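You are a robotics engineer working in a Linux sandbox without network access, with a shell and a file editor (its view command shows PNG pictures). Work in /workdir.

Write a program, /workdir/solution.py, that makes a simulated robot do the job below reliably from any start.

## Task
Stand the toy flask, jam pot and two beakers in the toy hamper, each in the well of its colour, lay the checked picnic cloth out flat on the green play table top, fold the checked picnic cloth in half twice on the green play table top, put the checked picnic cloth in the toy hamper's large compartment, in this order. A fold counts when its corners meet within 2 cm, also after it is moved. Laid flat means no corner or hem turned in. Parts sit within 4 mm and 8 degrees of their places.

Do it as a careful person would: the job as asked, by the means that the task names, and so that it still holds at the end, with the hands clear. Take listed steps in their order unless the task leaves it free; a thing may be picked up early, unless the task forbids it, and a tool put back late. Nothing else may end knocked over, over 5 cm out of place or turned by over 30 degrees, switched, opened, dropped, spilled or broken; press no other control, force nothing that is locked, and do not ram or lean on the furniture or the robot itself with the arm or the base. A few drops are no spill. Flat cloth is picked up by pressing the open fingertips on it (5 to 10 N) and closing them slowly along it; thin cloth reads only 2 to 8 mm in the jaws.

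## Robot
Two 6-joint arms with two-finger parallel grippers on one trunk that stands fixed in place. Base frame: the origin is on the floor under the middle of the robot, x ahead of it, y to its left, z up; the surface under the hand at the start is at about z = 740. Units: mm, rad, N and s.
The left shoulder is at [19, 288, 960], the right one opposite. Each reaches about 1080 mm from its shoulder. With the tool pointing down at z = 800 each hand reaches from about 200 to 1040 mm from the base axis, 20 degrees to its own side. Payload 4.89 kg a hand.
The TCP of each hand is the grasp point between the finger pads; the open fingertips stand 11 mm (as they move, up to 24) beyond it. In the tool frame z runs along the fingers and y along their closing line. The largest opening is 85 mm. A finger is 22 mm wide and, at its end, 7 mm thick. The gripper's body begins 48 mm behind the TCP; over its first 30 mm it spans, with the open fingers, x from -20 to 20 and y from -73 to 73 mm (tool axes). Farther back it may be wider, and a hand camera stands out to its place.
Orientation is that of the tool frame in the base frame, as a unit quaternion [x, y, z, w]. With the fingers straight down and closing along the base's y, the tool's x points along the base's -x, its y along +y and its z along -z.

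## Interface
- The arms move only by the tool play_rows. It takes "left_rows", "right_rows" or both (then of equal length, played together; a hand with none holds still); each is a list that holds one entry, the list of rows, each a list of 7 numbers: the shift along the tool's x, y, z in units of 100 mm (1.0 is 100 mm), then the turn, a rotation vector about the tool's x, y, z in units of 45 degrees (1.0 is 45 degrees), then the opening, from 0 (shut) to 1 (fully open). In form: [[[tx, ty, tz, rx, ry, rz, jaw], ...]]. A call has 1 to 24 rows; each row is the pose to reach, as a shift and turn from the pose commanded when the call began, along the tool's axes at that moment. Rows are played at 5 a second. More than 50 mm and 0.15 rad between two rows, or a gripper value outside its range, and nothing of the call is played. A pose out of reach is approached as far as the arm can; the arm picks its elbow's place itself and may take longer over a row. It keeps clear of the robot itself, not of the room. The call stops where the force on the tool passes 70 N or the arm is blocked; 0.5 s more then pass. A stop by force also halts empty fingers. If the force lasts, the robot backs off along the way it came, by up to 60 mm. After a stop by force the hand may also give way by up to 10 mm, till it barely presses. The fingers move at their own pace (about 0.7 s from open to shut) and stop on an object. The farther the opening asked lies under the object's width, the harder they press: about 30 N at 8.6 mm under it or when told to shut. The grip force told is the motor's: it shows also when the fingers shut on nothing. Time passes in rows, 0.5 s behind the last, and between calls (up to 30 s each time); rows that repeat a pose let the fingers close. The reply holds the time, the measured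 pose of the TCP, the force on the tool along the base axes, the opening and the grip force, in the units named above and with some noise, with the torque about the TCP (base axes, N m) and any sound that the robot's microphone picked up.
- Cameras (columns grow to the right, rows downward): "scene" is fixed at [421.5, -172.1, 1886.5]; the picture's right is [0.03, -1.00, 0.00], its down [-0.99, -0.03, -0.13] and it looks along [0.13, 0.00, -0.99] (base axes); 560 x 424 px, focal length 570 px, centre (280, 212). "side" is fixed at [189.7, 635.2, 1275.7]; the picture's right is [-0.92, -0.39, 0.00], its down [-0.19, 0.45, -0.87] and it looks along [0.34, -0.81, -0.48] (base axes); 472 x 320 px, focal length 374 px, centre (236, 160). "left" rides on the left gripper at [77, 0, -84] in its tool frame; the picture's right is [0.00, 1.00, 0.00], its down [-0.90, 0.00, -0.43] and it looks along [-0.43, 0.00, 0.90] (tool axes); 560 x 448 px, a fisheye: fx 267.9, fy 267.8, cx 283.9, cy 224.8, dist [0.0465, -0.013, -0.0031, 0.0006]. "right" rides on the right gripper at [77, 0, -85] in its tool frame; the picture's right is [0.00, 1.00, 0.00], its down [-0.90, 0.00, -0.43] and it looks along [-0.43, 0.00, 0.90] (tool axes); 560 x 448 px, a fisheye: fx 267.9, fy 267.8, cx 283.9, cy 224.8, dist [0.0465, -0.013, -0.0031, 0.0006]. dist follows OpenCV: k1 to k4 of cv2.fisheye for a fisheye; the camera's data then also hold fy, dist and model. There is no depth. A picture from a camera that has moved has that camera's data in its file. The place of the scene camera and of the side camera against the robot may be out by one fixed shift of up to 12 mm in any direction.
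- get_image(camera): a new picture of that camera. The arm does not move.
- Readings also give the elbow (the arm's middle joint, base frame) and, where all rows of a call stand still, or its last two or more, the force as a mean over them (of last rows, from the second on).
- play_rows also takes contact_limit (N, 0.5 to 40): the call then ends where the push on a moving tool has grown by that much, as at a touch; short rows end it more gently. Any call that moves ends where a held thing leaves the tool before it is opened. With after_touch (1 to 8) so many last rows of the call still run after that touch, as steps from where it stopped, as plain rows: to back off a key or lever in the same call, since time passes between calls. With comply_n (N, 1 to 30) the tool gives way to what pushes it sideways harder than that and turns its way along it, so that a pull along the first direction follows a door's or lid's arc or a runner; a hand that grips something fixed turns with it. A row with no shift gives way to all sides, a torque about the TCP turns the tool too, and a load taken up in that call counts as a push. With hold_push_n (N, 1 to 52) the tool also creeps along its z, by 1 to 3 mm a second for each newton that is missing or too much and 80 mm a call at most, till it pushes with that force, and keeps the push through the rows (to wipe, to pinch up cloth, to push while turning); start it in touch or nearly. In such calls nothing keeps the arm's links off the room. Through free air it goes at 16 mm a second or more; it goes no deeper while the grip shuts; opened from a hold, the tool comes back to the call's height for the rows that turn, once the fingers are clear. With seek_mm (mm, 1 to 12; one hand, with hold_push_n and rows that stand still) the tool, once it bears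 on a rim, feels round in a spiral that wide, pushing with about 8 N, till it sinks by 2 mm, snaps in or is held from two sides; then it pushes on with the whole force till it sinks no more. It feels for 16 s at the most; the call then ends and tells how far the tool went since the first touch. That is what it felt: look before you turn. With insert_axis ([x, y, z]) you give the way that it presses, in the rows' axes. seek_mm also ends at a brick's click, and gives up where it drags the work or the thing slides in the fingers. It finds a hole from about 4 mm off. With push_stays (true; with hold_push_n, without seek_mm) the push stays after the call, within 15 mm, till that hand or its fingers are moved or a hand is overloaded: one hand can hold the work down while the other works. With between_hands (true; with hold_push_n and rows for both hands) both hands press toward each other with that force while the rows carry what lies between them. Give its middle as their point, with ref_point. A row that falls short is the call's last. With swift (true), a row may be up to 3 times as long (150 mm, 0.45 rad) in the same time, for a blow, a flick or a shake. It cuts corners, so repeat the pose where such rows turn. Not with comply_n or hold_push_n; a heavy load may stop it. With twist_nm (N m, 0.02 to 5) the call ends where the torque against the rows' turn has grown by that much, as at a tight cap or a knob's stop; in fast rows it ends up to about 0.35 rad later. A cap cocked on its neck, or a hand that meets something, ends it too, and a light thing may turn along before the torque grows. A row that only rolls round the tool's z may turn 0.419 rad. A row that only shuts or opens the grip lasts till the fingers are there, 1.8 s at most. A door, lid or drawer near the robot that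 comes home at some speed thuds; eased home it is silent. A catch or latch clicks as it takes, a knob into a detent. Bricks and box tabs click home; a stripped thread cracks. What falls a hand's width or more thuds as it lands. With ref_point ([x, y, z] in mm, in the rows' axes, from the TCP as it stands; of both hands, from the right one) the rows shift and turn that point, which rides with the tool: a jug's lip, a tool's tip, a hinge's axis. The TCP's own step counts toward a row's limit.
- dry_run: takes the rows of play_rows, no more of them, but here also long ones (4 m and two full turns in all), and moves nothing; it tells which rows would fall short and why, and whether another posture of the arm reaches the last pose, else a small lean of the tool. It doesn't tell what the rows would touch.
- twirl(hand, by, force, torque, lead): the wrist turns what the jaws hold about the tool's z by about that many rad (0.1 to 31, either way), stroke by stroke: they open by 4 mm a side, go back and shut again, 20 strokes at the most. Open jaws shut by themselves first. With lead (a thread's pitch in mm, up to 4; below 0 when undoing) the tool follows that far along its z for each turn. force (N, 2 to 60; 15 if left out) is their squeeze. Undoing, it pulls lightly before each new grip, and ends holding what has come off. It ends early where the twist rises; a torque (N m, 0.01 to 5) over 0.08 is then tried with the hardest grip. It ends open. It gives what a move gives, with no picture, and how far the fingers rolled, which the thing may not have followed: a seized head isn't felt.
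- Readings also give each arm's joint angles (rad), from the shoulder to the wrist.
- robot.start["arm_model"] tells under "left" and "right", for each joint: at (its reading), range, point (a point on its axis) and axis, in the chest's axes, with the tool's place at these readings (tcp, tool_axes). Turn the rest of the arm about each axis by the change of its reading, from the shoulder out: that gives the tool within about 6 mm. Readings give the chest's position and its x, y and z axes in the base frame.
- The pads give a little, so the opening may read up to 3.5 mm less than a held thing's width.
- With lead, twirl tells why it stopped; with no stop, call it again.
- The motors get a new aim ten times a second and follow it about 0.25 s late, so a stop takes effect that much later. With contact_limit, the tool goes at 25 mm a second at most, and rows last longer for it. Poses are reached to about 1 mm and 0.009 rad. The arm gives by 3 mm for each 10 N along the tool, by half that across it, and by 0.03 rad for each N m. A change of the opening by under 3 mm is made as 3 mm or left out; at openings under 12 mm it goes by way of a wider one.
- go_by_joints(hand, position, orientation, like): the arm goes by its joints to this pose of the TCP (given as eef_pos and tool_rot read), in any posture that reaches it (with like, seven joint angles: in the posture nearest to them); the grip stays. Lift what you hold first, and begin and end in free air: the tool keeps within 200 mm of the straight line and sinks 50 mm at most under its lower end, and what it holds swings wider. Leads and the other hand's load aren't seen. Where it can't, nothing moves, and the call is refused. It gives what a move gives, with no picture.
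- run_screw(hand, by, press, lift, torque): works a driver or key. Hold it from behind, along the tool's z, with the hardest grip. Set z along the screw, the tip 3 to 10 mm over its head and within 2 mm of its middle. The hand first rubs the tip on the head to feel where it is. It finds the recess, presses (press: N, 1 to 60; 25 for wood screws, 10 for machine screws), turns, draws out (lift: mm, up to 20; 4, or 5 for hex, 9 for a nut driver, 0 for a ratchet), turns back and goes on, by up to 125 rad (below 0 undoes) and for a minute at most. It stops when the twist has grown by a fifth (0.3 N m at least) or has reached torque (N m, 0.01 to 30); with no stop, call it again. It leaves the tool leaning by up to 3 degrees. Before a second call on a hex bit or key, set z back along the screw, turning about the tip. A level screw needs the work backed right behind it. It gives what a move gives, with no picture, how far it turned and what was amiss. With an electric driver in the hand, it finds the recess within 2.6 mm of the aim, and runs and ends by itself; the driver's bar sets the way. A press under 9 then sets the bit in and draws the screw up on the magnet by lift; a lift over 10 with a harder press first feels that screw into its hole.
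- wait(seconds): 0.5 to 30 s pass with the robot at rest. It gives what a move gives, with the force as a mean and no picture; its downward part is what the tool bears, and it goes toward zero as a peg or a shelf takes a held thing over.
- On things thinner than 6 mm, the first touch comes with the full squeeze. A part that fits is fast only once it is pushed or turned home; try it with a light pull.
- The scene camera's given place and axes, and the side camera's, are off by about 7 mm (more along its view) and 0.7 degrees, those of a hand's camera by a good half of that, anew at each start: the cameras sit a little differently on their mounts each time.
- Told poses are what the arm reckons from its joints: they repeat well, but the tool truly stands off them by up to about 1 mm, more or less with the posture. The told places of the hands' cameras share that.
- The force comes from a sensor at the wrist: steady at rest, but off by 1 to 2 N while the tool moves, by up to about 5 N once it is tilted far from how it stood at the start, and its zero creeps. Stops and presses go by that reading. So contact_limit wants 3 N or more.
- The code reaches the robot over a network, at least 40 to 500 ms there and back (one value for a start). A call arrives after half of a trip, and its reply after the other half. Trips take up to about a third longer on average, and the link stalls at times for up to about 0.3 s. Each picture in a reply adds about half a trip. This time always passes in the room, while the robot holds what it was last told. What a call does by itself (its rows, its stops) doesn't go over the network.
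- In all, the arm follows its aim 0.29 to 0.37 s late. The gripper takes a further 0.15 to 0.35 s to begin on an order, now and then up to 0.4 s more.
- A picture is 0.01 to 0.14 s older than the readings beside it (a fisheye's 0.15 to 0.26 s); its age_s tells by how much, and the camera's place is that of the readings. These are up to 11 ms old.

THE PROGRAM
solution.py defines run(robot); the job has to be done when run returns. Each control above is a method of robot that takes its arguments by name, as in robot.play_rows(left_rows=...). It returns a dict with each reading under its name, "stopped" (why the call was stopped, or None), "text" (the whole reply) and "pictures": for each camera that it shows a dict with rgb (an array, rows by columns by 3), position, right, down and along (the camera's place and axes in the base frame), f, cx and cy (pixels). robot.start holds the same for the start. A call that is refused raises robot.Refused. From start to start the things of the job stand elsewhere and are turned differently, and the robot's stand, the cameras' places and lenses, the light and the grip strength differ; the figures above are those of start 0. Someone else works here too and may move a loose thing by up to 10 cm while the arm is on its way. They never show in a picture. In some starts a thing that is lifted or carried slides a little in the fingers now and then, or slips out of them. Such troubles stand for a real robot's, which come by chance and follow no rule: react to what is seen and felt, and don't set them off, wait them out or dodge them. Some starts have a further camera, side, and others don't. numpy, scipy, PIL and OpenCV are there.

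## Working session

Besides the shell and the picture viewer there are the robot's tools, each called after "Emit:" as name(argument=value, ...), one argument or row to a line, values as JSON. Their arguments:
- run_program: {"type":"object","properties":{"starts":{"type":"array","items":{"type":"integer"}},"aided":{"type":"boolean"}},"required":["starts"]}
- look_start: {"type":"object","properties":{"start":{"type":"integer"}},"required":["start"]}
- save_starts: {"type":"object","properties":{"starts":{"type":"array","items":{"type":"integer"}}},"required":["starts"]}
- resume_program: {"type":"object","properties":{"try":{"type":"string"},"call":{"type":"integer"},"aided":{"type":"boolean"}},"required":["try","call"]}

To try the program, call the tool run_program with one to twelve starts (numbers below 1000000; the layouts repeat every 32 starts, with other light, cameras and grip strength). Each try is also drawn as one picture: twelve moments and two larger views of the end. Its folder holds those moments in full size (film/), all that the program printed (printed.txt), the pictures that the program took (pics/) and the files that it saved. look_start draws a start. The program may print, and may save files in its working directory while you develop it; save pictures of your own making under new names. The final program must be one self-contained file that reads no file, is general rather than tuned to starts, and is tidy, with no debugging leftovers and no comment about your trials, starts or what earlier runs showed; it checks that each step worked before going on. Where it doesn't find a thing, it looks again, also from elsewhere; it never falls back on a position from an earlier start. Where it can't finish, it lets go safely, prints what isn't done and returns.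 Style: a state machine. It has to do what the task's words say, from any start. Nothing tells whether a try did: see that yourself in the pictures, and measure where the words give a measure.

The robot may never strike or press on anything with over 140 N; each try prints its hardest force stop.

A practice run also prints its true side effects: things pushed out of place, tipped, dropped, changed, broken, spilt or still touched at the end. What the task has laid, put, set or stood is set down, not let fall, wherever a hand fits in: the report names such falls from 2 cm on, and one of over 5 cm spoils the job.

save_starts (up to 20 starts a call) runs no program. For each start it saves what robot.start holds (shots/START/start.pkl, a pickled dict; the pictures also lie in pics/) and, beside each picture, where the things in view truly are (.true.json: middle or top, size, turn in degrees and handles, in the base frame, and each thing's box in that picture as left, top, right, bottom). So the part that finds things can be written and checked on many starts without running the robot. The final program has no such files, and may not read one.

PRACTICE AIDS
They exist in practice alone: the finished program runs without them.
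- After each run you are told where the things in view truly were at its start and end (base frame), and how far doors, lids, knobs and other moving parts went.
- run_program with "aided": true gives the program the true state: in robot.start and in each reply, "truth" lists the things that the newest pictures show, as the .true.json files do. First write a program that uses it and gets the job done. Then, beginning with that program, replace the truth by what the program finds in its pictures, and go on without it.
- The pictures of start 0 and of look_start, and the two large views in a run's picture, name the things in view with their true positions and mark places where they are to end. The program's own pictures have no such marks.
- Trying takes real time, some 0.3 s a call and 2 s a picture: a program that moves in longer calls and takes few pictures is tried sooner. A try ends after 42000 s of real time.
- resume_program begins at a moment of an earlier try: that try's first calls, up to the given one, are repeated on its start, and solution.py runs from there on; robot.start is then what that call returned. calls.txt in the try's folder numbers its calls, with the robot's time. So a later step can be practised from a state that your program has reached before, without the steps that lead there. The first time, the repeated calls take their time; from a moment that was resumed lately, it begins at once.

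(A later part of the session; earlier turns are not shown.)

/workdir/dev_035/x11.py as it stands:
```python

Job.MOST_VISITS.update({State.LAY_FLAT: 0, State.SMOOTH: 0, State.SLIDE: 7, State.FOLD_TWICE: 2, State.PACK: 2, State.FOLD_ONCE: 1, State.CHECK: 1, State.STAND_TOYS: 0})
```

```bash
cd /workdir/dev; sed -n 420,830p p6*.py
```

```text
        """Lowers lifted cloth onto the table; a hand that has lost its hold goes along."""
        arms, room = self.arms, self.room
        for attempt in range(3):
            poses = arms.poses()
            tips = np.array([poses[hand].tip for hand in self.holding()]).reshape(-1, 3)
            if np.all(tips[:, 2] < TABLE_Z + 25):
                return
            ways = ([{hand: room.reaching(hand, poses[hand].shifted(shift)) for hand in HANDS if arms.asked[hand] == 0}
                     for shift in shifts] for shifts in room.ways_down(tips))
            for stations in islice((way for way in ways if room.is_clear(poses, way)), attempt, attempt + 1):
                self.cloth_place = next(iter(stations[-1].values())).tip[:2]
                with suppress(Trouble):
                    arms.move(*stations, step=25)

    # ------------------------------------------------------------------------------------ laying it flat

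    def lay_flat(self):
        cloth = self.cloth
        self.shares.append(cloth.share)
        stuck = len(self.shares) > 3 and max(self.shares[-3:]) < min(self.shares[-4] + 0.05, 0.85)
        best = (-np.inf,)
        choices = [(promise - 0.6 * self.staleness(corners), corners) for promise, corners in self.choices(cloth, stuck)]
        for promise, corners in sorted(choices, key=lambda choice: -choice[0]):
            if promise > best[0]:
                for plan in self.spreading_plans(cloth, corners):
                    best = max(best, (promise - 0.25 * plan.cost, plan, corners), key=lambda entry: entry[0])
        if len(best) == 1:
            raise Trouble("no corner of the cloth can be reached")
        _, plan, corners = best
        print("CHOSE", [(TID(k.point), int(np.degrees(k.angle)), round(k.sureness, 1)) for k in corners], "d %d" % norm(corners[0].point - corners[-1].point), "merit %.1f cost %.1f swing %.1f lead %d" % (best[0], plan.cost, plan.swing, np.degrees(plan.goal.yaw)), "out", [int(np.degrees(wrap(g.outward + plan.swing - plan.goal.yaw))) for g in plan.grips.values()], "of", [(TID(k.point), round(k.sureness, 1)) for k in cloth.corners if k.sureness > .2 or TID(k.point) != "-"])  #DBG
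        self.tried.append(np.array([corner.point for corner in corners]))
        self.lead = plan.goal.yaw - plan.swing
        self.pinch(plan.grips, 6)
        self.carry(plan.carry[:1], 38)
        if cloth.share < 0.75:
            self.shake(plan.grips)
        self.carry(plan.carry[1:], 38)
        self.lead = plan.goal.yaw
        if len(corners) == 1:
            self.shares = []
        elif not self.is_taut_hem(corners):
            plan = self.stretch(plan, corners)
        self.lay(plan)
        return State.SEE_CLOTH

    @staticmethod
    def is_taut_hem(corners):
        return norm(corners[0].point - corners[1].point) > 0.97 * CLOTH_SIDE and corners[1].sureness > 0.5

    def is_flat(self, cloth):
        """The outline is the whole square out to its corners, and no stripe is missing along any side."""
        return (cloth.unevenness < 15 and not self.turned_corners(cloth) and np.all(np.abs(cloth.sides - CLOTH_SIDE) < 11)
                and all(cloth.stripes_along(side)[1][-1] > CLOTH_SIDE - 1 for side in range(4)))

    def turned_corners(self, cloth):
        return [corner for corner in cloth.box if -cloth.depth(corner) > 9.5 + 3 * ramp(self.visits[State.LAY_FLAT], 9, 18)]

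    def choices(self, cloth, stuck):
        """Corners to take, singly or in pairs with the truer one first, each choice with how much it promises.

        Hung by one corner, a heap comes down as a kite with its side corners tucked under. Hung by its apex and a
        shoulder, the kite comes down with a whole hem showing, and hung by the ends of that hem it comes down flat.
        """
        for corner in cloth.corners:
            yield 0.15 + 0.6 * corner.sureness + norm(corner.point - cloth.centre) / 600, (corner,)
        if stuck:
            return
        length, shoulders = cloth.shoulders()
        for apex, shoulder, width in shoulders:
            yield ramp(length / CLOTH_SIDE, 1.0, 1.17) * (1.3 + width / 200), (apex, shoulder)
        for pair in permutations(cloth.corners, 2):
            other, surer = sorted(pair, key=lambda corner: corner.sureness)
            span = norm(surer.point - other.point) / CLOTH_SIDE
            if 0.55 < span < 1.1:
                trust = 1.0 + surer.sureness + 0.8 * other.sureness + 0.5 * ramp(span, 0.93, 0.99)
                yield cloth.hem_between(*pair) * ramp(span, 0.35, 0.9) * trust, (surer, other)

    def staleness(self, corners):
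        """How often the same choice has just been made."""
        return sum(len(points) == len(corners) and all(norm(points - corner.point).min() < 45 for corner in corners)
                   for points in self.tried)

    def spreading_plans(self, cloth, corners):
        room, origin = self.room, np.mean([corner.point for corner in corners], axis=0)
        if len(corners) == 1:
            start, hold = Frame(origin, bearing(-corners[0].sides.sum(axis=0))), CORNER_HOLD
        else:
            line = corners[0].point - corners[1].point
            start = Frame(origin, bearing(left_of(line) * (1 if left_of(line) @ (origin - cloth.centre) > 0 else -1)))
            span = max(norm(line), CLOTH_SIDE)
            taut = self.is_taut_hem(corners)
            hold = hem_hold(span, 0.0 if taut else span - norm(line), start.local(corners[0].point)[1], taut)
        for order in permutations(corners):
            sites = {hand: corner_sites(cloth, corner, room.hamper, start.yaw, len(corners) == 2)
                     for hand, corner in zip((RIGHT, LEFT), order)}
            plan = room.plan_on_table(room.grips(sites, CORNER_PINCH), start, hold)
            if plan:
                yield plan

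    def shake(self, hands):
        """Shakes the hanging cloth, well above the toys, so that its bunches fall open."""
        poses = self.arms.poses(hands)
        for rise, way in product((90, 40), (-1, 1)):
            low, high = ({hand: self.room.reaching(hand, pose.shifted(shift)) for hand, pose in poses.items()}
                         for shift in (rise * UP, at(way * 70 * heading(self.lead), rise + 80)))
            if self.room.is_clear(self.arms.poses(), [low, high]):
                SNAP(self, "unshaken")  #DBG
                self.carry([low], 38)
                self.carry([high, high, low, low] * 3 + [high, low] * 3 + [low] * 2, 130, swift=True)
                self.carry([poses], 20)
                SNAP(self, "shaken")  #DBG
                return

    def stretch(self, plan, corners):
        """Draws the hands apart till the held edge is taut, which tells its length, and plans anew how to lay it."""
        arms, room, poses = self.arms, self.room, self.arms.poses()
        line = poses[LEFT].tip - poses[RIGHT].tip
        for span, left_part in product(CLOTH_SIDE * np.array([1.16, 1.05, 0.95, 0.85]), (0.5, 0.2, 0.8)):
            wider = unit(line) * max(span - norm(line), 0)
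            apart = {hand: room.reaching(hand, poses[hand].shifted(wider * part))
                     for hand, part in zip(HANDS, (left_part, left_part - 1))}
            if room.is_clear(poses, [apart]):
                break
        else:
            raise Trouble("there is no room to stretch the cloth")
        closer = {hand: pose.shifted(-SIDE[hand] * 8 * unit(line)) for hand, pose in poses.items()}
        if room.is_clear(poses, [closer]):
            arms.move(closer)
        taut = arms.move(apart, step=4, contact_limit=3.5)
        poses = arms.poses()
        line, middle = poses[LEFT].tip - poses[RIGHT].tip, (poses[LEFT].tip + poses[RIGHT].tip) / 2
        print("stretched", taut, int(norm(line)), int(span), [arms.width(hand) for hand in HANDS]); SNAP(self, "taut")  #DBG
        if len(self.holding()) < 2 or not taut and norm(line) > 1.1 * CLOTH_SIDE:
            raise Trouble("the hands do not hold one edge of the cloth")
        arms.move({hand: pose.shifted(-SIDE[hand] * 4 * unit(line)) for hand, pose in poses.items()})
        grips = {hand: Grip(arms.pose(hand), grip.outward + plan.swing) for hand, grip in plan.grips.items()}
        start = Frame(middle[:2] + 20 * heading(plan.goal.yaw), plan.goal.yaw)
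        span = norm(line) + sum(10 + 3 * grip.draw for grip in plan.grips.values())
        surer_side = left_of(heading(plan.goal.yaw - plan.swing)) @ (corners[0].point - corners[1].point)
        combed = corners[1].sureness > 0.5 or self.cloth.share > 0.75
        hold = hem_hold(span, 0.0, surer_side, combed)._replace(lead=plan.goal.yaw)
        plan = room.plan_on_table([grips], start, hold)
        if plan is None:
            raise Trouble("there is no room to lay the cloth")
        self.carry(plan.carry, 30)
        return plan

    def flaws(self):
        """What is yet to be smoothed on a spread cloth: the ends of sides that ridges shorten, then corners that stand up."""
        cloth = self.cloth
        if cloth.share < 0.78 or cloth.unevenness > 32:
            return []
        ends = np.stack([cloth.tips, np.roll(cloth.tips, -1, axis=0)], axis=1)
        lengths = np.clip(norm(ends[:, 1] - ends[:, 0]), cloth.sides - 4, cloth.sides)
        flaws = [ends[side] for side in np.argsort(lengths) if lengths[side] < CLOTH_SIDE - 9]
        flaws += [corner[None] for corner in self.turned_corners(cloth) if cloth.share > 0.93]
        return [flaw for flaw in flaws if all(norm(flaw.mean(axis=0) - place) > 80 for place in self.smoothed)]

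    def flattening_step(self):
        return State.SMOOTH if self.flaws() else State.LAY_FLAT

    def smooth(self):
        flaw = self.flaws()[0]
        self.smoothed.append(flaw.mean(axis=0))
        if not (self.pull_side if len(flaw) == 2 else self.stroke_corner)(*flaw):
            return self.flattening_step()
        self.lift(HANDS, 40, 0.0)
        return State.SEE_CLOTH

    def strokes(self, spots, shifts):
        """Poses of the shut fingertips on two spots of the cloth and their poses after these shifts, or None."""
        room, line = self.room, bearing(spots[1] - spots[0])
        sites = [[Site(at(spot, TABLE_Z + 8), line + skew, 0.2 * abs(skew)) for skew in (0, -0.8, 0.8, 1.57)] for spot in spots]
        ways = [grips for hands in permutations(HANDS) for grips in room.grips(dict(zip(hands, sites)), 0.0)]
        for poses in map(poses_of, sorted(ways, key=lambda grips: sum(grip.cost for grip in grips.values()))):
            ends = {hand: room.reaching(hand, poses[hand].shifted(at(shift, 0))) for hand, shift in zip(poses, shifts)}
            if room.is_clear(poses, [ends]) and room.way(self.arms.poses(), poses, TRAVEL_Z):
                return poses, ends
        return None

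    def pull_side(self, one, other):
        """Presses a fingertip on each end of the side, or else of a line farther in, and draws the two apart."""
        cloth, middle, along = self.cloth, (one + other) / 2, unit(other - one)
        for inset in (16, 40, 70, 100):
            line = middle + inset * unit(cloth.centre - middle) + np.arange(-170, 171)[:, None] * along
            line = line[[cloth.depth(point) > 0 for point in line]]
            stroke = max(CLOTH_SIDE + 8 - len(line), 8) / 2 * along
            if found := self.strokes(line[[9, -10]], (-stroke, stroke)):
                poses, apart = found
                self.reach_cloth(poses)
                self.arms.move(*[poses] * 6, apart, step=3, hold=1, hold_push_n=5)
                print("pulled", [TID(p) for p in (one, other)], int(norm(other - one)), inset, [(round(self.arms.pose(h).tip[2] - 740, 1), round(float(norm(poses[h].lean)), 1)) for h in HANDS])  #DBG
                return True
        return False

    def stroke_corner(self, corner):
        """One hand holds the cloth down farther in while the other strokes it out over the corner."""
        outward = unit(corner - self.cloth.centre)
        for distance in (200, 270, 340):
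            if found := self.strokes(corner - np.outer((distance, 50), outward), (0 * outward, 55 * outward)):
                (holder, stroker), (poses, ends) = found[0], found
                self.reach_cloth(poses)
                self.arms.move({holder: poses[holder]}, hold=5, hold_push_n=10, push_stays=True)
                self.arms.move(*[{stroker: poses[stroker]}] * 7, {stroker: ends[stroker]}, step=5, hold=1, hold_push_n=4)
                print("stroked", TID(corner - 10 * outward), distance, round(-self.cloth.depth(corner), 1), [(round(self.arms.pose(h).tip[2] - 740, 1), round(float(norm(poses[h].lean)), 1)) for h in poses])  #DBG
                return True
        return False

    # ------------------------------------------------------------------------------------ folding and packing

    def fold_once(self):
        """Lifts the cloth by a ridge along one of its middle lines, so that its halves hang together, and lays it."""
        plans = []
        for left, right in zip(self.cloth.middles, np.roll(self.cloth.middles, 2, axis=0)):
            start, inward = Frame((left + right) / 2, bearing(left_of(right - left))), 15 * unit(right - left)
            sites = [[Site(at(spot, TABLE_Z + 8), start.yaw, 0.0)] for spot in (left + inward, right - inward)]
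            ways = [way for order in permutations(sites) for way in self.room.grips(dict(zip(HANDS, order)), FOLD_PINCH)]
            plans.append(self.room.plan_on_table(ways, start, FOLD_HOLD))
        plan = min(filter(None, plans), key=lambda plan: plan.cost, default=None)
        if plan is None:
            return State.LAY_FLAT
        print("plan cost %.1f swing %.1f lead %d" % (plan.cost, plan.swing, np.degrees(plan.goal.yaw)), plan.goal.origin, "end leans", [round(float(norm(p.lean)), 1) for p in plan.lay[-1].values()])  #DBG
        self.pinch(plan.grips, 8, upright=True)
        self.carry(plan.carry[:1], 22)
        self.carry(plan.carry[1:], 22)
        self.folds_begun, self.lead, self.cloth_place = 1, plan.goal.yaw, plan.goal.world((-CLOTH_SIDE / 4, 0))
        self.arms.move(*plan.lay, step=21)
        self.lift(HANDS, 35, 30.0)
        return State.SEE_CLOTH

    def is_folded(self, cloth, folds):
        """Layers that lie askew on each other make the outline larger than its share of the cloth's sides."""
        parts = np.roll([1.0, 0.5, 1.0, 0.5], cloth.sides.argmax()) if folds == 1 else 0.5
        excess = cloth.sides / parts - CLOTH_SIDE
        overhangs = self.room.table.beyond(TABLE_HALF, cloth.box).max() > 0
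        return (cloth.unevenness < (24 if overhangs else 14) and excess.max() < 24
                and excess.min() > (-90 if overhangs else -28 if folds == 1 else -46))

    def cloth_frame(self):
        """The frame in the middle of the folded cloth, with x away from an end that has corners, and its half size."""
        box = self.cloth.box
        halves = side_middles(box) - box.mean(axis=0)
        if self.cloth_steps_done == 2:
            ahead = np.argmax(norm(halves) + 0.1 * halves @ heading(self.room.table.yaw))
        else:
            ahead = np.argmin(halves @ heading(self.lead))
        return Frame(box.mean(axis=0), bearing(halves[ahead])), norm(halves[[ahead, ahead - 1]])

    def next_route(self, strip):
        """The cost and the stations of the next step for cloth that lies so, and how far it is drawn in on the way."""
        room = self.room
        if self.cloth_steps_done == 3:
            place = Frame(room.table.local(room.compartment.origin), room.hamper.yaw - room.table.yaw)
            return *room.stations(strip.packing(place)), 0
        for drawn in (0, 50, 95):
            cost, route = room.stations(strip.folding(drawn))
            if cost < 1.5:
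                break
        return cost + drawn / 250, route, drawn

    def strip(self):
        """The folded cloth in the table's frame. An overhanging end doesn't show well, so it goes by the earlier lengths."""
        seen = Strip.of(self.room.table.local(self.cloth.box))
        if self.lengths is None or seen.overhang.max() < -3:
            return seen
        return seen._replace(near=seen.far + unit(seen.near - seen.far) * self.lengths[:, None])

    def is_lined_up(self):
        """The cloth lies square to the near edge with its end close by, at a place that suits the next step."""
        strip = self.strip()
        short = (OVERHANG - strip.overhang.mean(), 0)
        print("edge", self.room.table.world((-250, 0)), "overhang", strip.overhang, self.lengths)  #DBG
        return (abs(self.cloth_frame()[0].yaw - self.room.table.yaw) < 0.12 and short[0] < 50
                and strip.overhang.max() < (-3 if self.lengths is None else OVERHANG + 4.5)
                and self.next_route(strip._replace(near=strip.near - short, far=strip.far - short))[0] < 2)

    def slide(self):
        """Lines the folded cloth up with the near edge; once it is, pushes its end out as far as it bears itself."""
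        room, strip = self.room, self.strip()
        start, half = self.cloth_frame()
        if self.is_lined_up():
            self.lengths = norm(strip.far - strip.near)
            start = start._replace(yaw=room.table.yaw + bearing(left_of(strip.near[1] - strip.near[0])))
            places = [room.table.local(start.origin) - (OVERHANG - self.overrun - strip.overhang.mean(), 0)]
        else:
            if self.lengths is not None:
                self.overrun = float(np.clip(strip.overhang.mean() - OVERHANG, 0, 3))
            self.lengths = None
            corners = (half + (0, 4)) * list(product((-1, 1), repeat=2)) + (half[0] - OVERHANG - TABLE_HALF[0], 0)
            costs = {y: self.next_route(Strip.of(corners + (0, y)))[0] for y in (0, -20, 15, 30, -40, -70, -110)}
            places = [(half[0] + 12 - TABLE_HALF[0], y) for y in sorted(costs, key=lambda y: costs[y] + abs(y) / 300)
                      if costs[y] < 2]
        stations, place = self.sliding_plan(start, half[0] - 50 if self.cloth_steps_done == 2 else 0, places)
        print("slide", np.array(place), start.origin - room.table.world(place), round(float(start.yaw), 2), [" ".join("%d" % round(10 * norm(s[h].lean)) for s in stations) for h in stations[0]])  #DBG
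        self.reach_cloth({hand: pose.shifted(2 * UP) for hand, pose in stations[0].items()})
        self.arms.move(*[stations[0]] * 5, *stations, step=14 if self.lengths is None else 7, hold=1, hold_push_n=7)
        self.lead, self.cloth_place = room.table.yaw + np.pi, room.table.world((half[0] - TABLE_HALF[0], place[1]))
        self.lift(stations[0], 30, 65.0)
        return State.SEE_CLOTH

    def sliding_plan(self, start, spread, places):
        """The stations of the best slide to one of the places, and that place; with no spread one hand does it."""
        room, plans = self.room, []
        for place, beside in product(places, (0, 35) if spread else (0,)):
            spots, goal = list({(-spread, beside), (spread, beside)}), Frame(room.table.world(place), room.table.yaw)
            for yaw in (start.yaw, start.yaw - 2 * np.pi * np.sign(start.yaw) / len(spots)):
                plans += [(*way, place) for way in room.slides(spots, start._replace(yaw=yaw), goal)]
            if any(cost < 1.5 for cost, *_ in plans):
                break
        if not plans:
            raise Trouble("the cloth is out of the hands' reach")
        return min(plans, key=lambda plan: plan[0])[1:]

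    def scoop(self, route):
        """Takes the overhanging end by its side edges, close to the table; on a miss the hands go back the way they came."""
        arms, ahead = self.arms, at(heading(self.room.table.yaw), 0)
        above, beside = (shifted(station, dict.fromkeys(HANDS, -6 * ahead)) for station in route.enter[:2])
        self.reach_cloth(above)
        if arms.move(beside, step=6, contact_limit=5):
            arms.move(above, step=8)
            raise Trouble("a finger has come down on the table's edge")
        shifts = {hand: self.feel_edge(hand, route.enter[1][hand], ahead) for hand in HANDS}
        beside, under, *shut = (shifted(station, shifts) for station in (*route.enter[1:], *route.shut))
        arms.move(beside, under, step=6)
        PICS(self, "under")  #DBG
        self.lengths = None
        arms.move(*shut, hold=2)
        PICS(self, "shut")  #DBG
        if min(map(arms.width, HANDS)) < 1.4:
            with suppress(Trouble):
                arms.move(*shut[::-1], under)
            arms.move(under, beside, above, step=8)
            raise Trouble("the jaws have missed a layer of the cloth")

    def feel_edge(self, hand, pose, ahead):
        """The shift that puts the hand's lower finger as close to the table's edge as the pose means it to be."""
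        gap = GRIP_OFF_EDGE - FINGER_HALF_WIDTH
        touched = self.arms.move({hand: pose.shifted((gap + 7) * ahead)}, step=1.2, hold=1, contact_limit=4)
        reached = (self.arms.pose(hand).tip - pose.tip) @ ahead
        print("felt", hand, touched, "x %.1f off %.1f" % (self.arms.pose(hand).tip[0] + 11, reached - gap), self.arms.readings[hand + "_contact_force"])  #DBG
        shift = np.clip(reached - gap - 1, -6, 5) * touched * ahead
        self.arms.move({hand: pose.shifted(shift)})
        return shift

    def set_down(self, land, leave):
        self.carry(land, 15)
        PICS(self, "down")  #DBG
        with suppress(Trouble):
            self.arms.move(leave[0], hold=2)
        self.arms.move(leave[1], {}, {}, *leave[2:], step=8)

    def fold_twice(self):
        """Turns the near end over onto the far one, looking halfway where the far corners have slid to."""
        table, strip = self.room.table, self.strip()
        _, route, drawn = self.next_route(strip)
        self.scoop(route)
        self.carry(route.lift, 15)
        expected = -drawn * heading(table.yaw)
        shifts = dict(zip(HANDS, at(self.cloth.slid(self.arms.look(), table.world(strip.far), expected) - expected, 0)))
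        print("up", drawn, TS())  #DBG
        self.folds_begun, self.lead = 2, table.yaw
        self.cloth_place = table.world(strip.far.mean(axis=0) - (drawn + CLOTH_SIDE / 4, 0))
        self.set_down(*([shifted(station, shifts) for station in part] for part in (route.land, route.leave)))
        return State.SEE_CLOTH

    def pack(self):
        """Lifts the cloth by the end where its corners meet, which keeps them together, and lays it in the hamper."""
        self.see_hamper()
        cost, route, _ = self.next_route(self.strip())
        if np.isinf(cost):
            raise Trouble("there is no free way into the hamper")
        self.scoop(route)
        self.carry(route.lift[:1] * 3 + route.lift[1:-1], 16)
        self.carry(route.lift[-1:] * 2, 22)
        self.cloth_place = self.room.compartment.origin
        self.set_down(route.land, route.leave)
        return State.CHECK

    def see_hamper(self):
        for _ in range(3):
            view = self.look_at(at(self.room.hamper.origin, HAMPER_FLOOR_Z), 300)
            if not self.follow_hamper(view):
                break
        return view

    def check(self):
        room, view = self.room, self.see_hamper()
        room.stood = [toy for toy in TOYS if room.in_well(toy).likeness(view, view.colour(toy.colour)) > 0.35]
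        cloth = Cloth(view, room.table, room.hamper, HAMPER_FLOOR_Z + 6)
        print("END", TS(), [round(room.in_well(toy).likeness(view, view.colour(toy.colour)), 2) for toy in TOYS], *(("share %.2f" % cloth.share, cloth.sides.round(), "unev %.1f" % cloth.unevenness, room.compartment.local(cloth.centre)) if cloth.seen else ()))  #DBG
        if len(room.stood) < len(TOYS):
            return State.STAND_TOYS
        if cloth.seen and self.is_folded(cloth, 2) and room.compartment.beyond(COMPARTMENT_HALF, cloth.outline).max() < 8:
            self.cloth_steps_done = 4
            return State.DONE
        self.folds_begun = 0
        return State.SEE_CLOTH


def run(robot):
    job = Job(robot)
    job.work()
    if job.steps_left():
        print("Not done: " + "; ".join(step.value for step in job.steps_left()) + ".")
```

```bash
cd /workdir/dev; cat p2*.py; cat ed.py lc.sh vs.py flat.py x11.py
```

```text
# ---------------------------------------------------------------------------------------- pictures

TABLE_CHROMA = np.array([-0.20, -0.14])
OWN_FINGERS = np.array([(0, 448), (70, 328), (125, 322), (165, 266), (206, 266), (206, 335), (188, 355), (215, 392),
                        (353, 392), (380, 355), (362, 335), (362, 266), (403, 266), (443, 322), (498, 328), (560, 440),
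                        (560, 448)], np.int32)


def pick(layer, pixels, blend=cv2.INTER_LINEAR):
    """The layer's values at a row or a grid of pixels."""
    if not pixels.size:
        return np.zeros(pixels.shape[:-1] + layer.shape[2:])
    values = cv2.remap(np.asarray(layer, np.float32), pixels.reshape(len(pixels), -1, 2).astype(np.float32), None, blend)
    return values.reshape(pixels.shape[:-1] + layer.shape[2:])


class View:
    """One picture with its camera. Colours are judged against the table's green, which shows the cast."""

    def __init__(self, picture, mount_error):
        self.picture = picture
        self.fisheye = picture.get("model") == "fisheye"
        self.focal = np.array([picture["f"], picture.get("fy", picture["f"])])
        self.middle = np.array([picture["cx"], picture["cy"]]) - 0.5
        self.remount(mount_error)
        self.rgb = np.asarray(picture["rgb"], np.float32)
        self.log = np.log(cv2.GaussianBlur(self.rgb, (0, 0), 0.7) + 4)
        red, blue = self.log[..., 0] - self.log[..., 1], self.log[..., 2] - self.log[..., 1]
        self.green = (red + blue < -0.17) & (red < -0.02) & (blue < -0.02)
        cast = [np.median(c[self.green]) for c in (red, blue)] - TABLE_CHROMA if self.green.sum() > 2000 else (0, 0)
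        self.red, self.blue = red - np.float32(cast[0]), blue - np.float32(cast[1])
        self.white = ramp(self.red + self.blue, -0.22, -0.12) * ramp(-np.hypot(self.red, self.blue), -0.36, -0.24)
        self.clear = np.ones(red.shape, np.float32)
        if self.fisheye:
            self.clear = cv2.circle(0 * self.clear, tuple(int(c) for c in self.middle), 290, 1, -1)
            cv2.fillPoly(self.clear, [OWN_FINGERS], 0)

    def remount(self, error):
        """Corrects the camera's told place by a shift and a turn in its own axes."""
        axes = np.column_stack([self.picture[name] for name in ("right", "down", "along")])
        self.position = np.asarray(self.picture["position"]) + axes @ error[:3]
        self.axes = axes @ turn(error[3:])

    def bend(self, angle):
        return np.polyval([*self.picture["dist"][::-1], 1.0], angle ** 2)

    def project(self, points):
        seen = (np.asarray(points, float) - self.position) @ self.axes
        if not self.fisheye:
            return self.middle + self.focal * seen[..., :2] / np.maximum(seen[..., 2:], 1.0)
        angle = np.arctan2(norm(seen[..., :2]), seen[..., 2])
        return self.middle + self.focal * unit(seen[..., :2]) * (angle * self.bend(np.minimum(angle, 1.4)))[..., None]

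    def on_level(self, pixels, z):
        """The points at height z that the pixels show."""
        flat = (np.asarray(pixels, float) - self.middle) / self.focal
        if self.fisheye:
            angle = norm(flat)
            for _ in range(6):
                angle = norm(flat) / self.bend(angle)
            flat = unit(flat) * np.tan(np.minimum(angle, 1.5))[..., None]
        rays = at(flat, 1.0) @ self.axes.T
        return self.position + rays * ((z - self.position[2]) / np.minimum(rays[..., 2:], -1e-3))

    def sample(self, layers, points):
        """The values of the picture's layers at a grid of points."""
        pixels = self.project(points)
        return [pick(layer, pixels) for layer in layers]

    def colour(self, name):
        """How surely, from 0 to 1, each pixel has the named colour."""
        red, blue = self.red, self.blue
        if name == "blue":
            return ramp(blue - red, 0.25, 0.55) * ramp(-red, 0.05, 0.15) * ramp(blue, 0.0, 0.15)
        if name == "yellow":
            return ramp(-blue, 0.33, 0.55) * ramp(red, -0.08, 0.0)
        if name == "purple":
            return ramp(blue, 0.1, 0.3) * ramp(red, -0.02, 0.06) * ramp(blue - red, 0.0, 0.08)
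        if name == "straw":
            return ramp(red, -0.08, -0.02) * ramp(red, 0.35, 0.25) * ramp(-blue, 0.07, 0.14) * ramp(-blue, 0.6, 0.45)
        if name == "pink":
            return ramp(red, 0.05, 0.25) * ramp(blue - 0.22 * red, -0.02, 0.04) * ramp(red - blue, -0.04, 0.04)
        return ramp(red, 0.25, 0.45) * ramp(0.22 * red - np.abs(blue), -0.02, 0.04)


class Map:
    """A grid of points on a level; rows run along the frame's x and columns along its y."""

    def __init__(self, frame, half, pitch, z=TABLE_Z):
        self.frame, self.half, self.pitch = frame, np.asarray(half, float), pitch
        x, y = (np.arange(-h, h + pitch / 2, pitch) for h in self.half)
        self.points = at(frame.world(np.stack(np.meshgrid(x, y, indexing="ij"), axis=-1)), z)

    def world(self, cells):
        return self.frame.world(np.asarray(cells, float) * self.pitch - self.half)

    def cells(self, points):
        return (self.frame.local(points) + self.half) / self.pitch


def find_rectangle(votes, grid, half, turns):
    """The frame of the rectangle of that size that gathers the most votes on the grid, or None."""
    size = tuple(int(2 * length / grid.pitch) | 1 for length in half[::-1])
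    middle = tuple((np.array(votes.shape[::-1]) - 1) / 2)
    best = (0.2, None)
    for degrees in turns:
        turned = cv2.warpAffine(votes, cv2.getRotationMatrix2D(middle, -degrees, 1), votes.shape[::-1])
        scores = cv2.GaussianBlur(cv2.blur(turned, size, borderType=cv2.BORDER_CONSTANT), (0, 0), 1.5)
        _, score, _, cell = cv2.minMaxLoc(scores)
        if score > best[0]:
            frame = Frame(grid.world(middle[::-1]), grid.frame.yaw + np.radians(degrees))
            best = (score, Frame(frame.world((np.array(cell) - middle)[::-1] * grid.pitch), frame.yaw))
    return best[1]


def find_table(views):
    """The frame in the middle of the green table top, or None."""
    grid = Map(Frame(np.array([750.0, 0.0]), 0.0), (750, 1100), 5.0)
    green, clear = np.max([view.sample([view.green * view.clear, view.clear], grid.points) for view in views], axis=0)
    return find_rectangle(2 * green - clear, grid, TABLE_HALF, np.arange(-30, 31, 1.0))


def find_near_edge(view, table):
    """The table's frame, set so that its near edge is where the view shows it."""
    grid = Map(Frame(table.world((-TABLE_HALF[0], table.local(view.position)[1])), table.yaw), (18, 240), 1.0)
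    green, clear = view.sample([view.green, view.clear], grid.points)
    crisp = np.flatnonzero((green[:5].max(axis=0) < 0.5) & (green[-5:].min(axis=0) > 0.5) & (clear.min(axis=0) > 0.5))
    if len(crisp) < 100 or np.ptp(crisp) < 200:
        return table
    edge = grid.world(np.column_stack([np.sum(1 - green[:, crisp], axis=0) - 0.5, crisp]))
    along, point = cv2.fitLine(edge.astype(np.float32), cv2.DIST_HUBER, 0, 0.01, 0.01).reshape(2, 2).astype(float)
    seen = Frame(point, table.yaw + wrap(2 * (bearing(along) - table.yaw) - np.pi) / 2)
    return Frame(seen.world((TABLE_HALF[0], -table.local(point)[1])), seen.yaw)
def sub(f,a,b):
    f='/workdir/dev/'+f; s=open(f).read(); assert s.count(a)==1,(f,a,s.count(a)); open(f,'w').write(s.replace(a,b))
def cut(f,a,b,new):
    f='/workdir/dev/'+f; s=open(f).read(); assert s.count(a)==1,(f,a,s.count(a)); i=s.index(a); j=s.index(b,i+1) if b else len(s); open(f,'w').write(s[:i]+new+s[j:])
python3 /workdir/dev/lg.py "$@" -w 220 | grep -v -e ' laid ' -e ' taut ' -e 'moved?' -e ' opened ' -e 'shaken' | sed -E 's/SEE ([-0-9]+,[-0-9]+,[-0-9]+ ){4}/SEE /; s/ True \[/ [/; s/ of \[.*//; s/ merit [-0-9.]+//; s/pinched (\[[^]]*\]) \[\(.(.)., ([0-9.]+), [^)]*\)(, \(.(.)., ([0-9.]+), [^)]*\))?\]/pin \1 \3 \6/; s/\. +/ /g; s/ share/ sh/; s/; the commanded.*//; s/stretched/str/; s/\[\([-0-9.]+, [-0-9.]+\), \([-0-9.]+, [-0-9.]+\)\]$//' | awk '{ if ($3=="CHOSE"||$3=="pin"||$3=="str"||$3=="pulled") { $1="";$2=""; printf " |%s", $0 } else printf "\n%s", $0 }'; echo
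# survey pictures with perception overlay: python3 vs.py ncols scale half run:start:idx,...
import sys,os; os.system('rm -f /workdir/dev/m.png')
from vc import *
def shot(r,s,k):
    d=f'/workdir/runs/{int(r):03d}_start{s}'; S=pickle.load(open(d+'/shots.pkl','rb'))
    al=sorted(f for f in glob.glob(d+'/pics/*.png') if '/000_' not in f)[-len(S['shots']):]; sh=S['shots'][k]
    v=View(loadpic(al[k]),S['keep'].get('cal',np.array((-2.1,-3.7,-2.1,-.0052,-.0035,.0035))) if sh['cam']=='right' else np.zeros(6)); h=Frame(*S['keep'].get('hamper',(np.array([599.,89]),0.)))
    return v,h,Frame(h.origin+[75,-268],0.),sh
def tcl(sh):
    t=[t for t in sh['truth'] or [] if t['name']=='checked picnic cloth']; return t[0] if t else {}
if __name__=='__main__':
    ims=[]
    for a in sys.argv[4:]:
        r,s,ks=a.split(':')
        for k in ks.split(','):
            v,h,table,sh=shot(r,s,int(k)); c=Cloth(v,table,h); t=tcl(sh)
            ims.append(draw(v,table,c,int(sys.argv[3]),t.get('own_corners'),f"{s}:p{k} {t.get('lies_open','')} a{c.share:.2f}"))
    mont(ims,int(sys.argv[1]),'/workdir/dev/m.png',float(sys.argv[2]))
# flatness features vs truth: python3 flat.py run [minshare]
import sys,re; sys.argv,A=sys.argv[:1],sys.argv[1:]
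from vs import *
def ears(c):
    o=[]
    for i,b in enumerate(c.box):
        ways=unit(c.box[[i-1,(i+1)%4]]-b); aims=b+np.arange(28,75,2)[:,None]*ways[:,None]
        runs=c.outline[norm(aims[:,:,None]-c.outline).argmin(axis=-1)].astype(np.float32)
        L=np.array([cv2.fitLine(r,cv2.DIST_HUBER,0,.01,.01)[:,0] for r in runs],float)
        p=crossing(L[:,2:],L[:,:2]); o.append(-c.depth(p))
    return np.array(o)
for f in sorted(glob.glob(f'/workdir/runs/{A[0]}_start*/log.txt')):
    s=f.split('start')[1].split('/')[0]
    for l in open(f):
        m=re.match(r'\[\d+ p(\d+) .* SEE .* share (\S+) True',l)
        if m and float(m[2])>float(A[1]):
            v,h,table,sh=shot(A[0],s,int(m[1])); c=Cloth(v,table,h); t=tcl(sh); C=np.array(t['own_corners']); o=[norm(C[:,:2]-b).argmin() for b in c.box]; C=C[o]
            I=lambda x:' '.join('%3d'%round(k) for k in x)
            print('%2s p%s'%(s,m[1]),'%.2f'%t['lies_open'],'top%2d'%(t['top_z']-740),'in',I([c.depth(p) for p in C]),'z',I(C[:,2]-740),'| ear',I(ears(c)),'box',I([-c.depth(b) for b in c.box]),'sd',I(c.sides),'st',I([c.stripes_along(k)[1][-1] for k in range(4)]),'u%2d'%c.unevenness)

def _see(self):
    room, arms = self.room, self.arms
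    room.table = find_near_edge(self.look_at(at(room.table.world((-150, 0)), TABLE_Z), 360), room.table)
    y0 = 18 if room.hamper.origin[1] < -50 else 0
    near = -268.5
    st = Strip.of(np.array([(near, y0 + 74), (near, y0 - 74), (near + 297, y0 + 74), (near + 297, y0 - 74.)]))
    cost, route = room.stations(st.folding(0))
    def tell(tag, pics=False):
        for h in HANDS:
            r = arms.readings; P = Posture(h, arms.pose(h))
            print(tag, h, arms.pose(h).numbers, "F", r[h + "_contact_force"], "M", r[h + "_moment"], "q", r[h + "_joint angles"], "elbow", r[h + "_elbow"], "model", P.balls[19], P.balls[15])
        if pics:
            for c in ("scene", "side", "left", "right"):
                with suppress(Exception): arms.look(c)
    ahead = at(heading(room.table.yaw), 0)
    above, beside = (shifted(s, dict.fromkeys(HANDS, -6 * ahead)) for s in route.enter[:2])
    self.travel(above); tell("above")
    for h in HANDS:
        print("touch", h, arms.move({h: beside[h]}, step=6, contact_limit=5))
    tell("beside", True)
    try:
        shifts = {hand: self.feel_edge(hand, route.enter[1][hand], ahead) for hand in HANDS}
        b, under, *shut = (shifted(s, shifts) for s in (*route.enter[1:], *route.shut))
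        arms.move(b, under, step=6); tell("under")
        for s in shut:
            arms.move(s); tell("shut")
    except Trouble as t:
        print(t); tell("stop", True)
    return State.DONE
Job.see_cloth = _see
```

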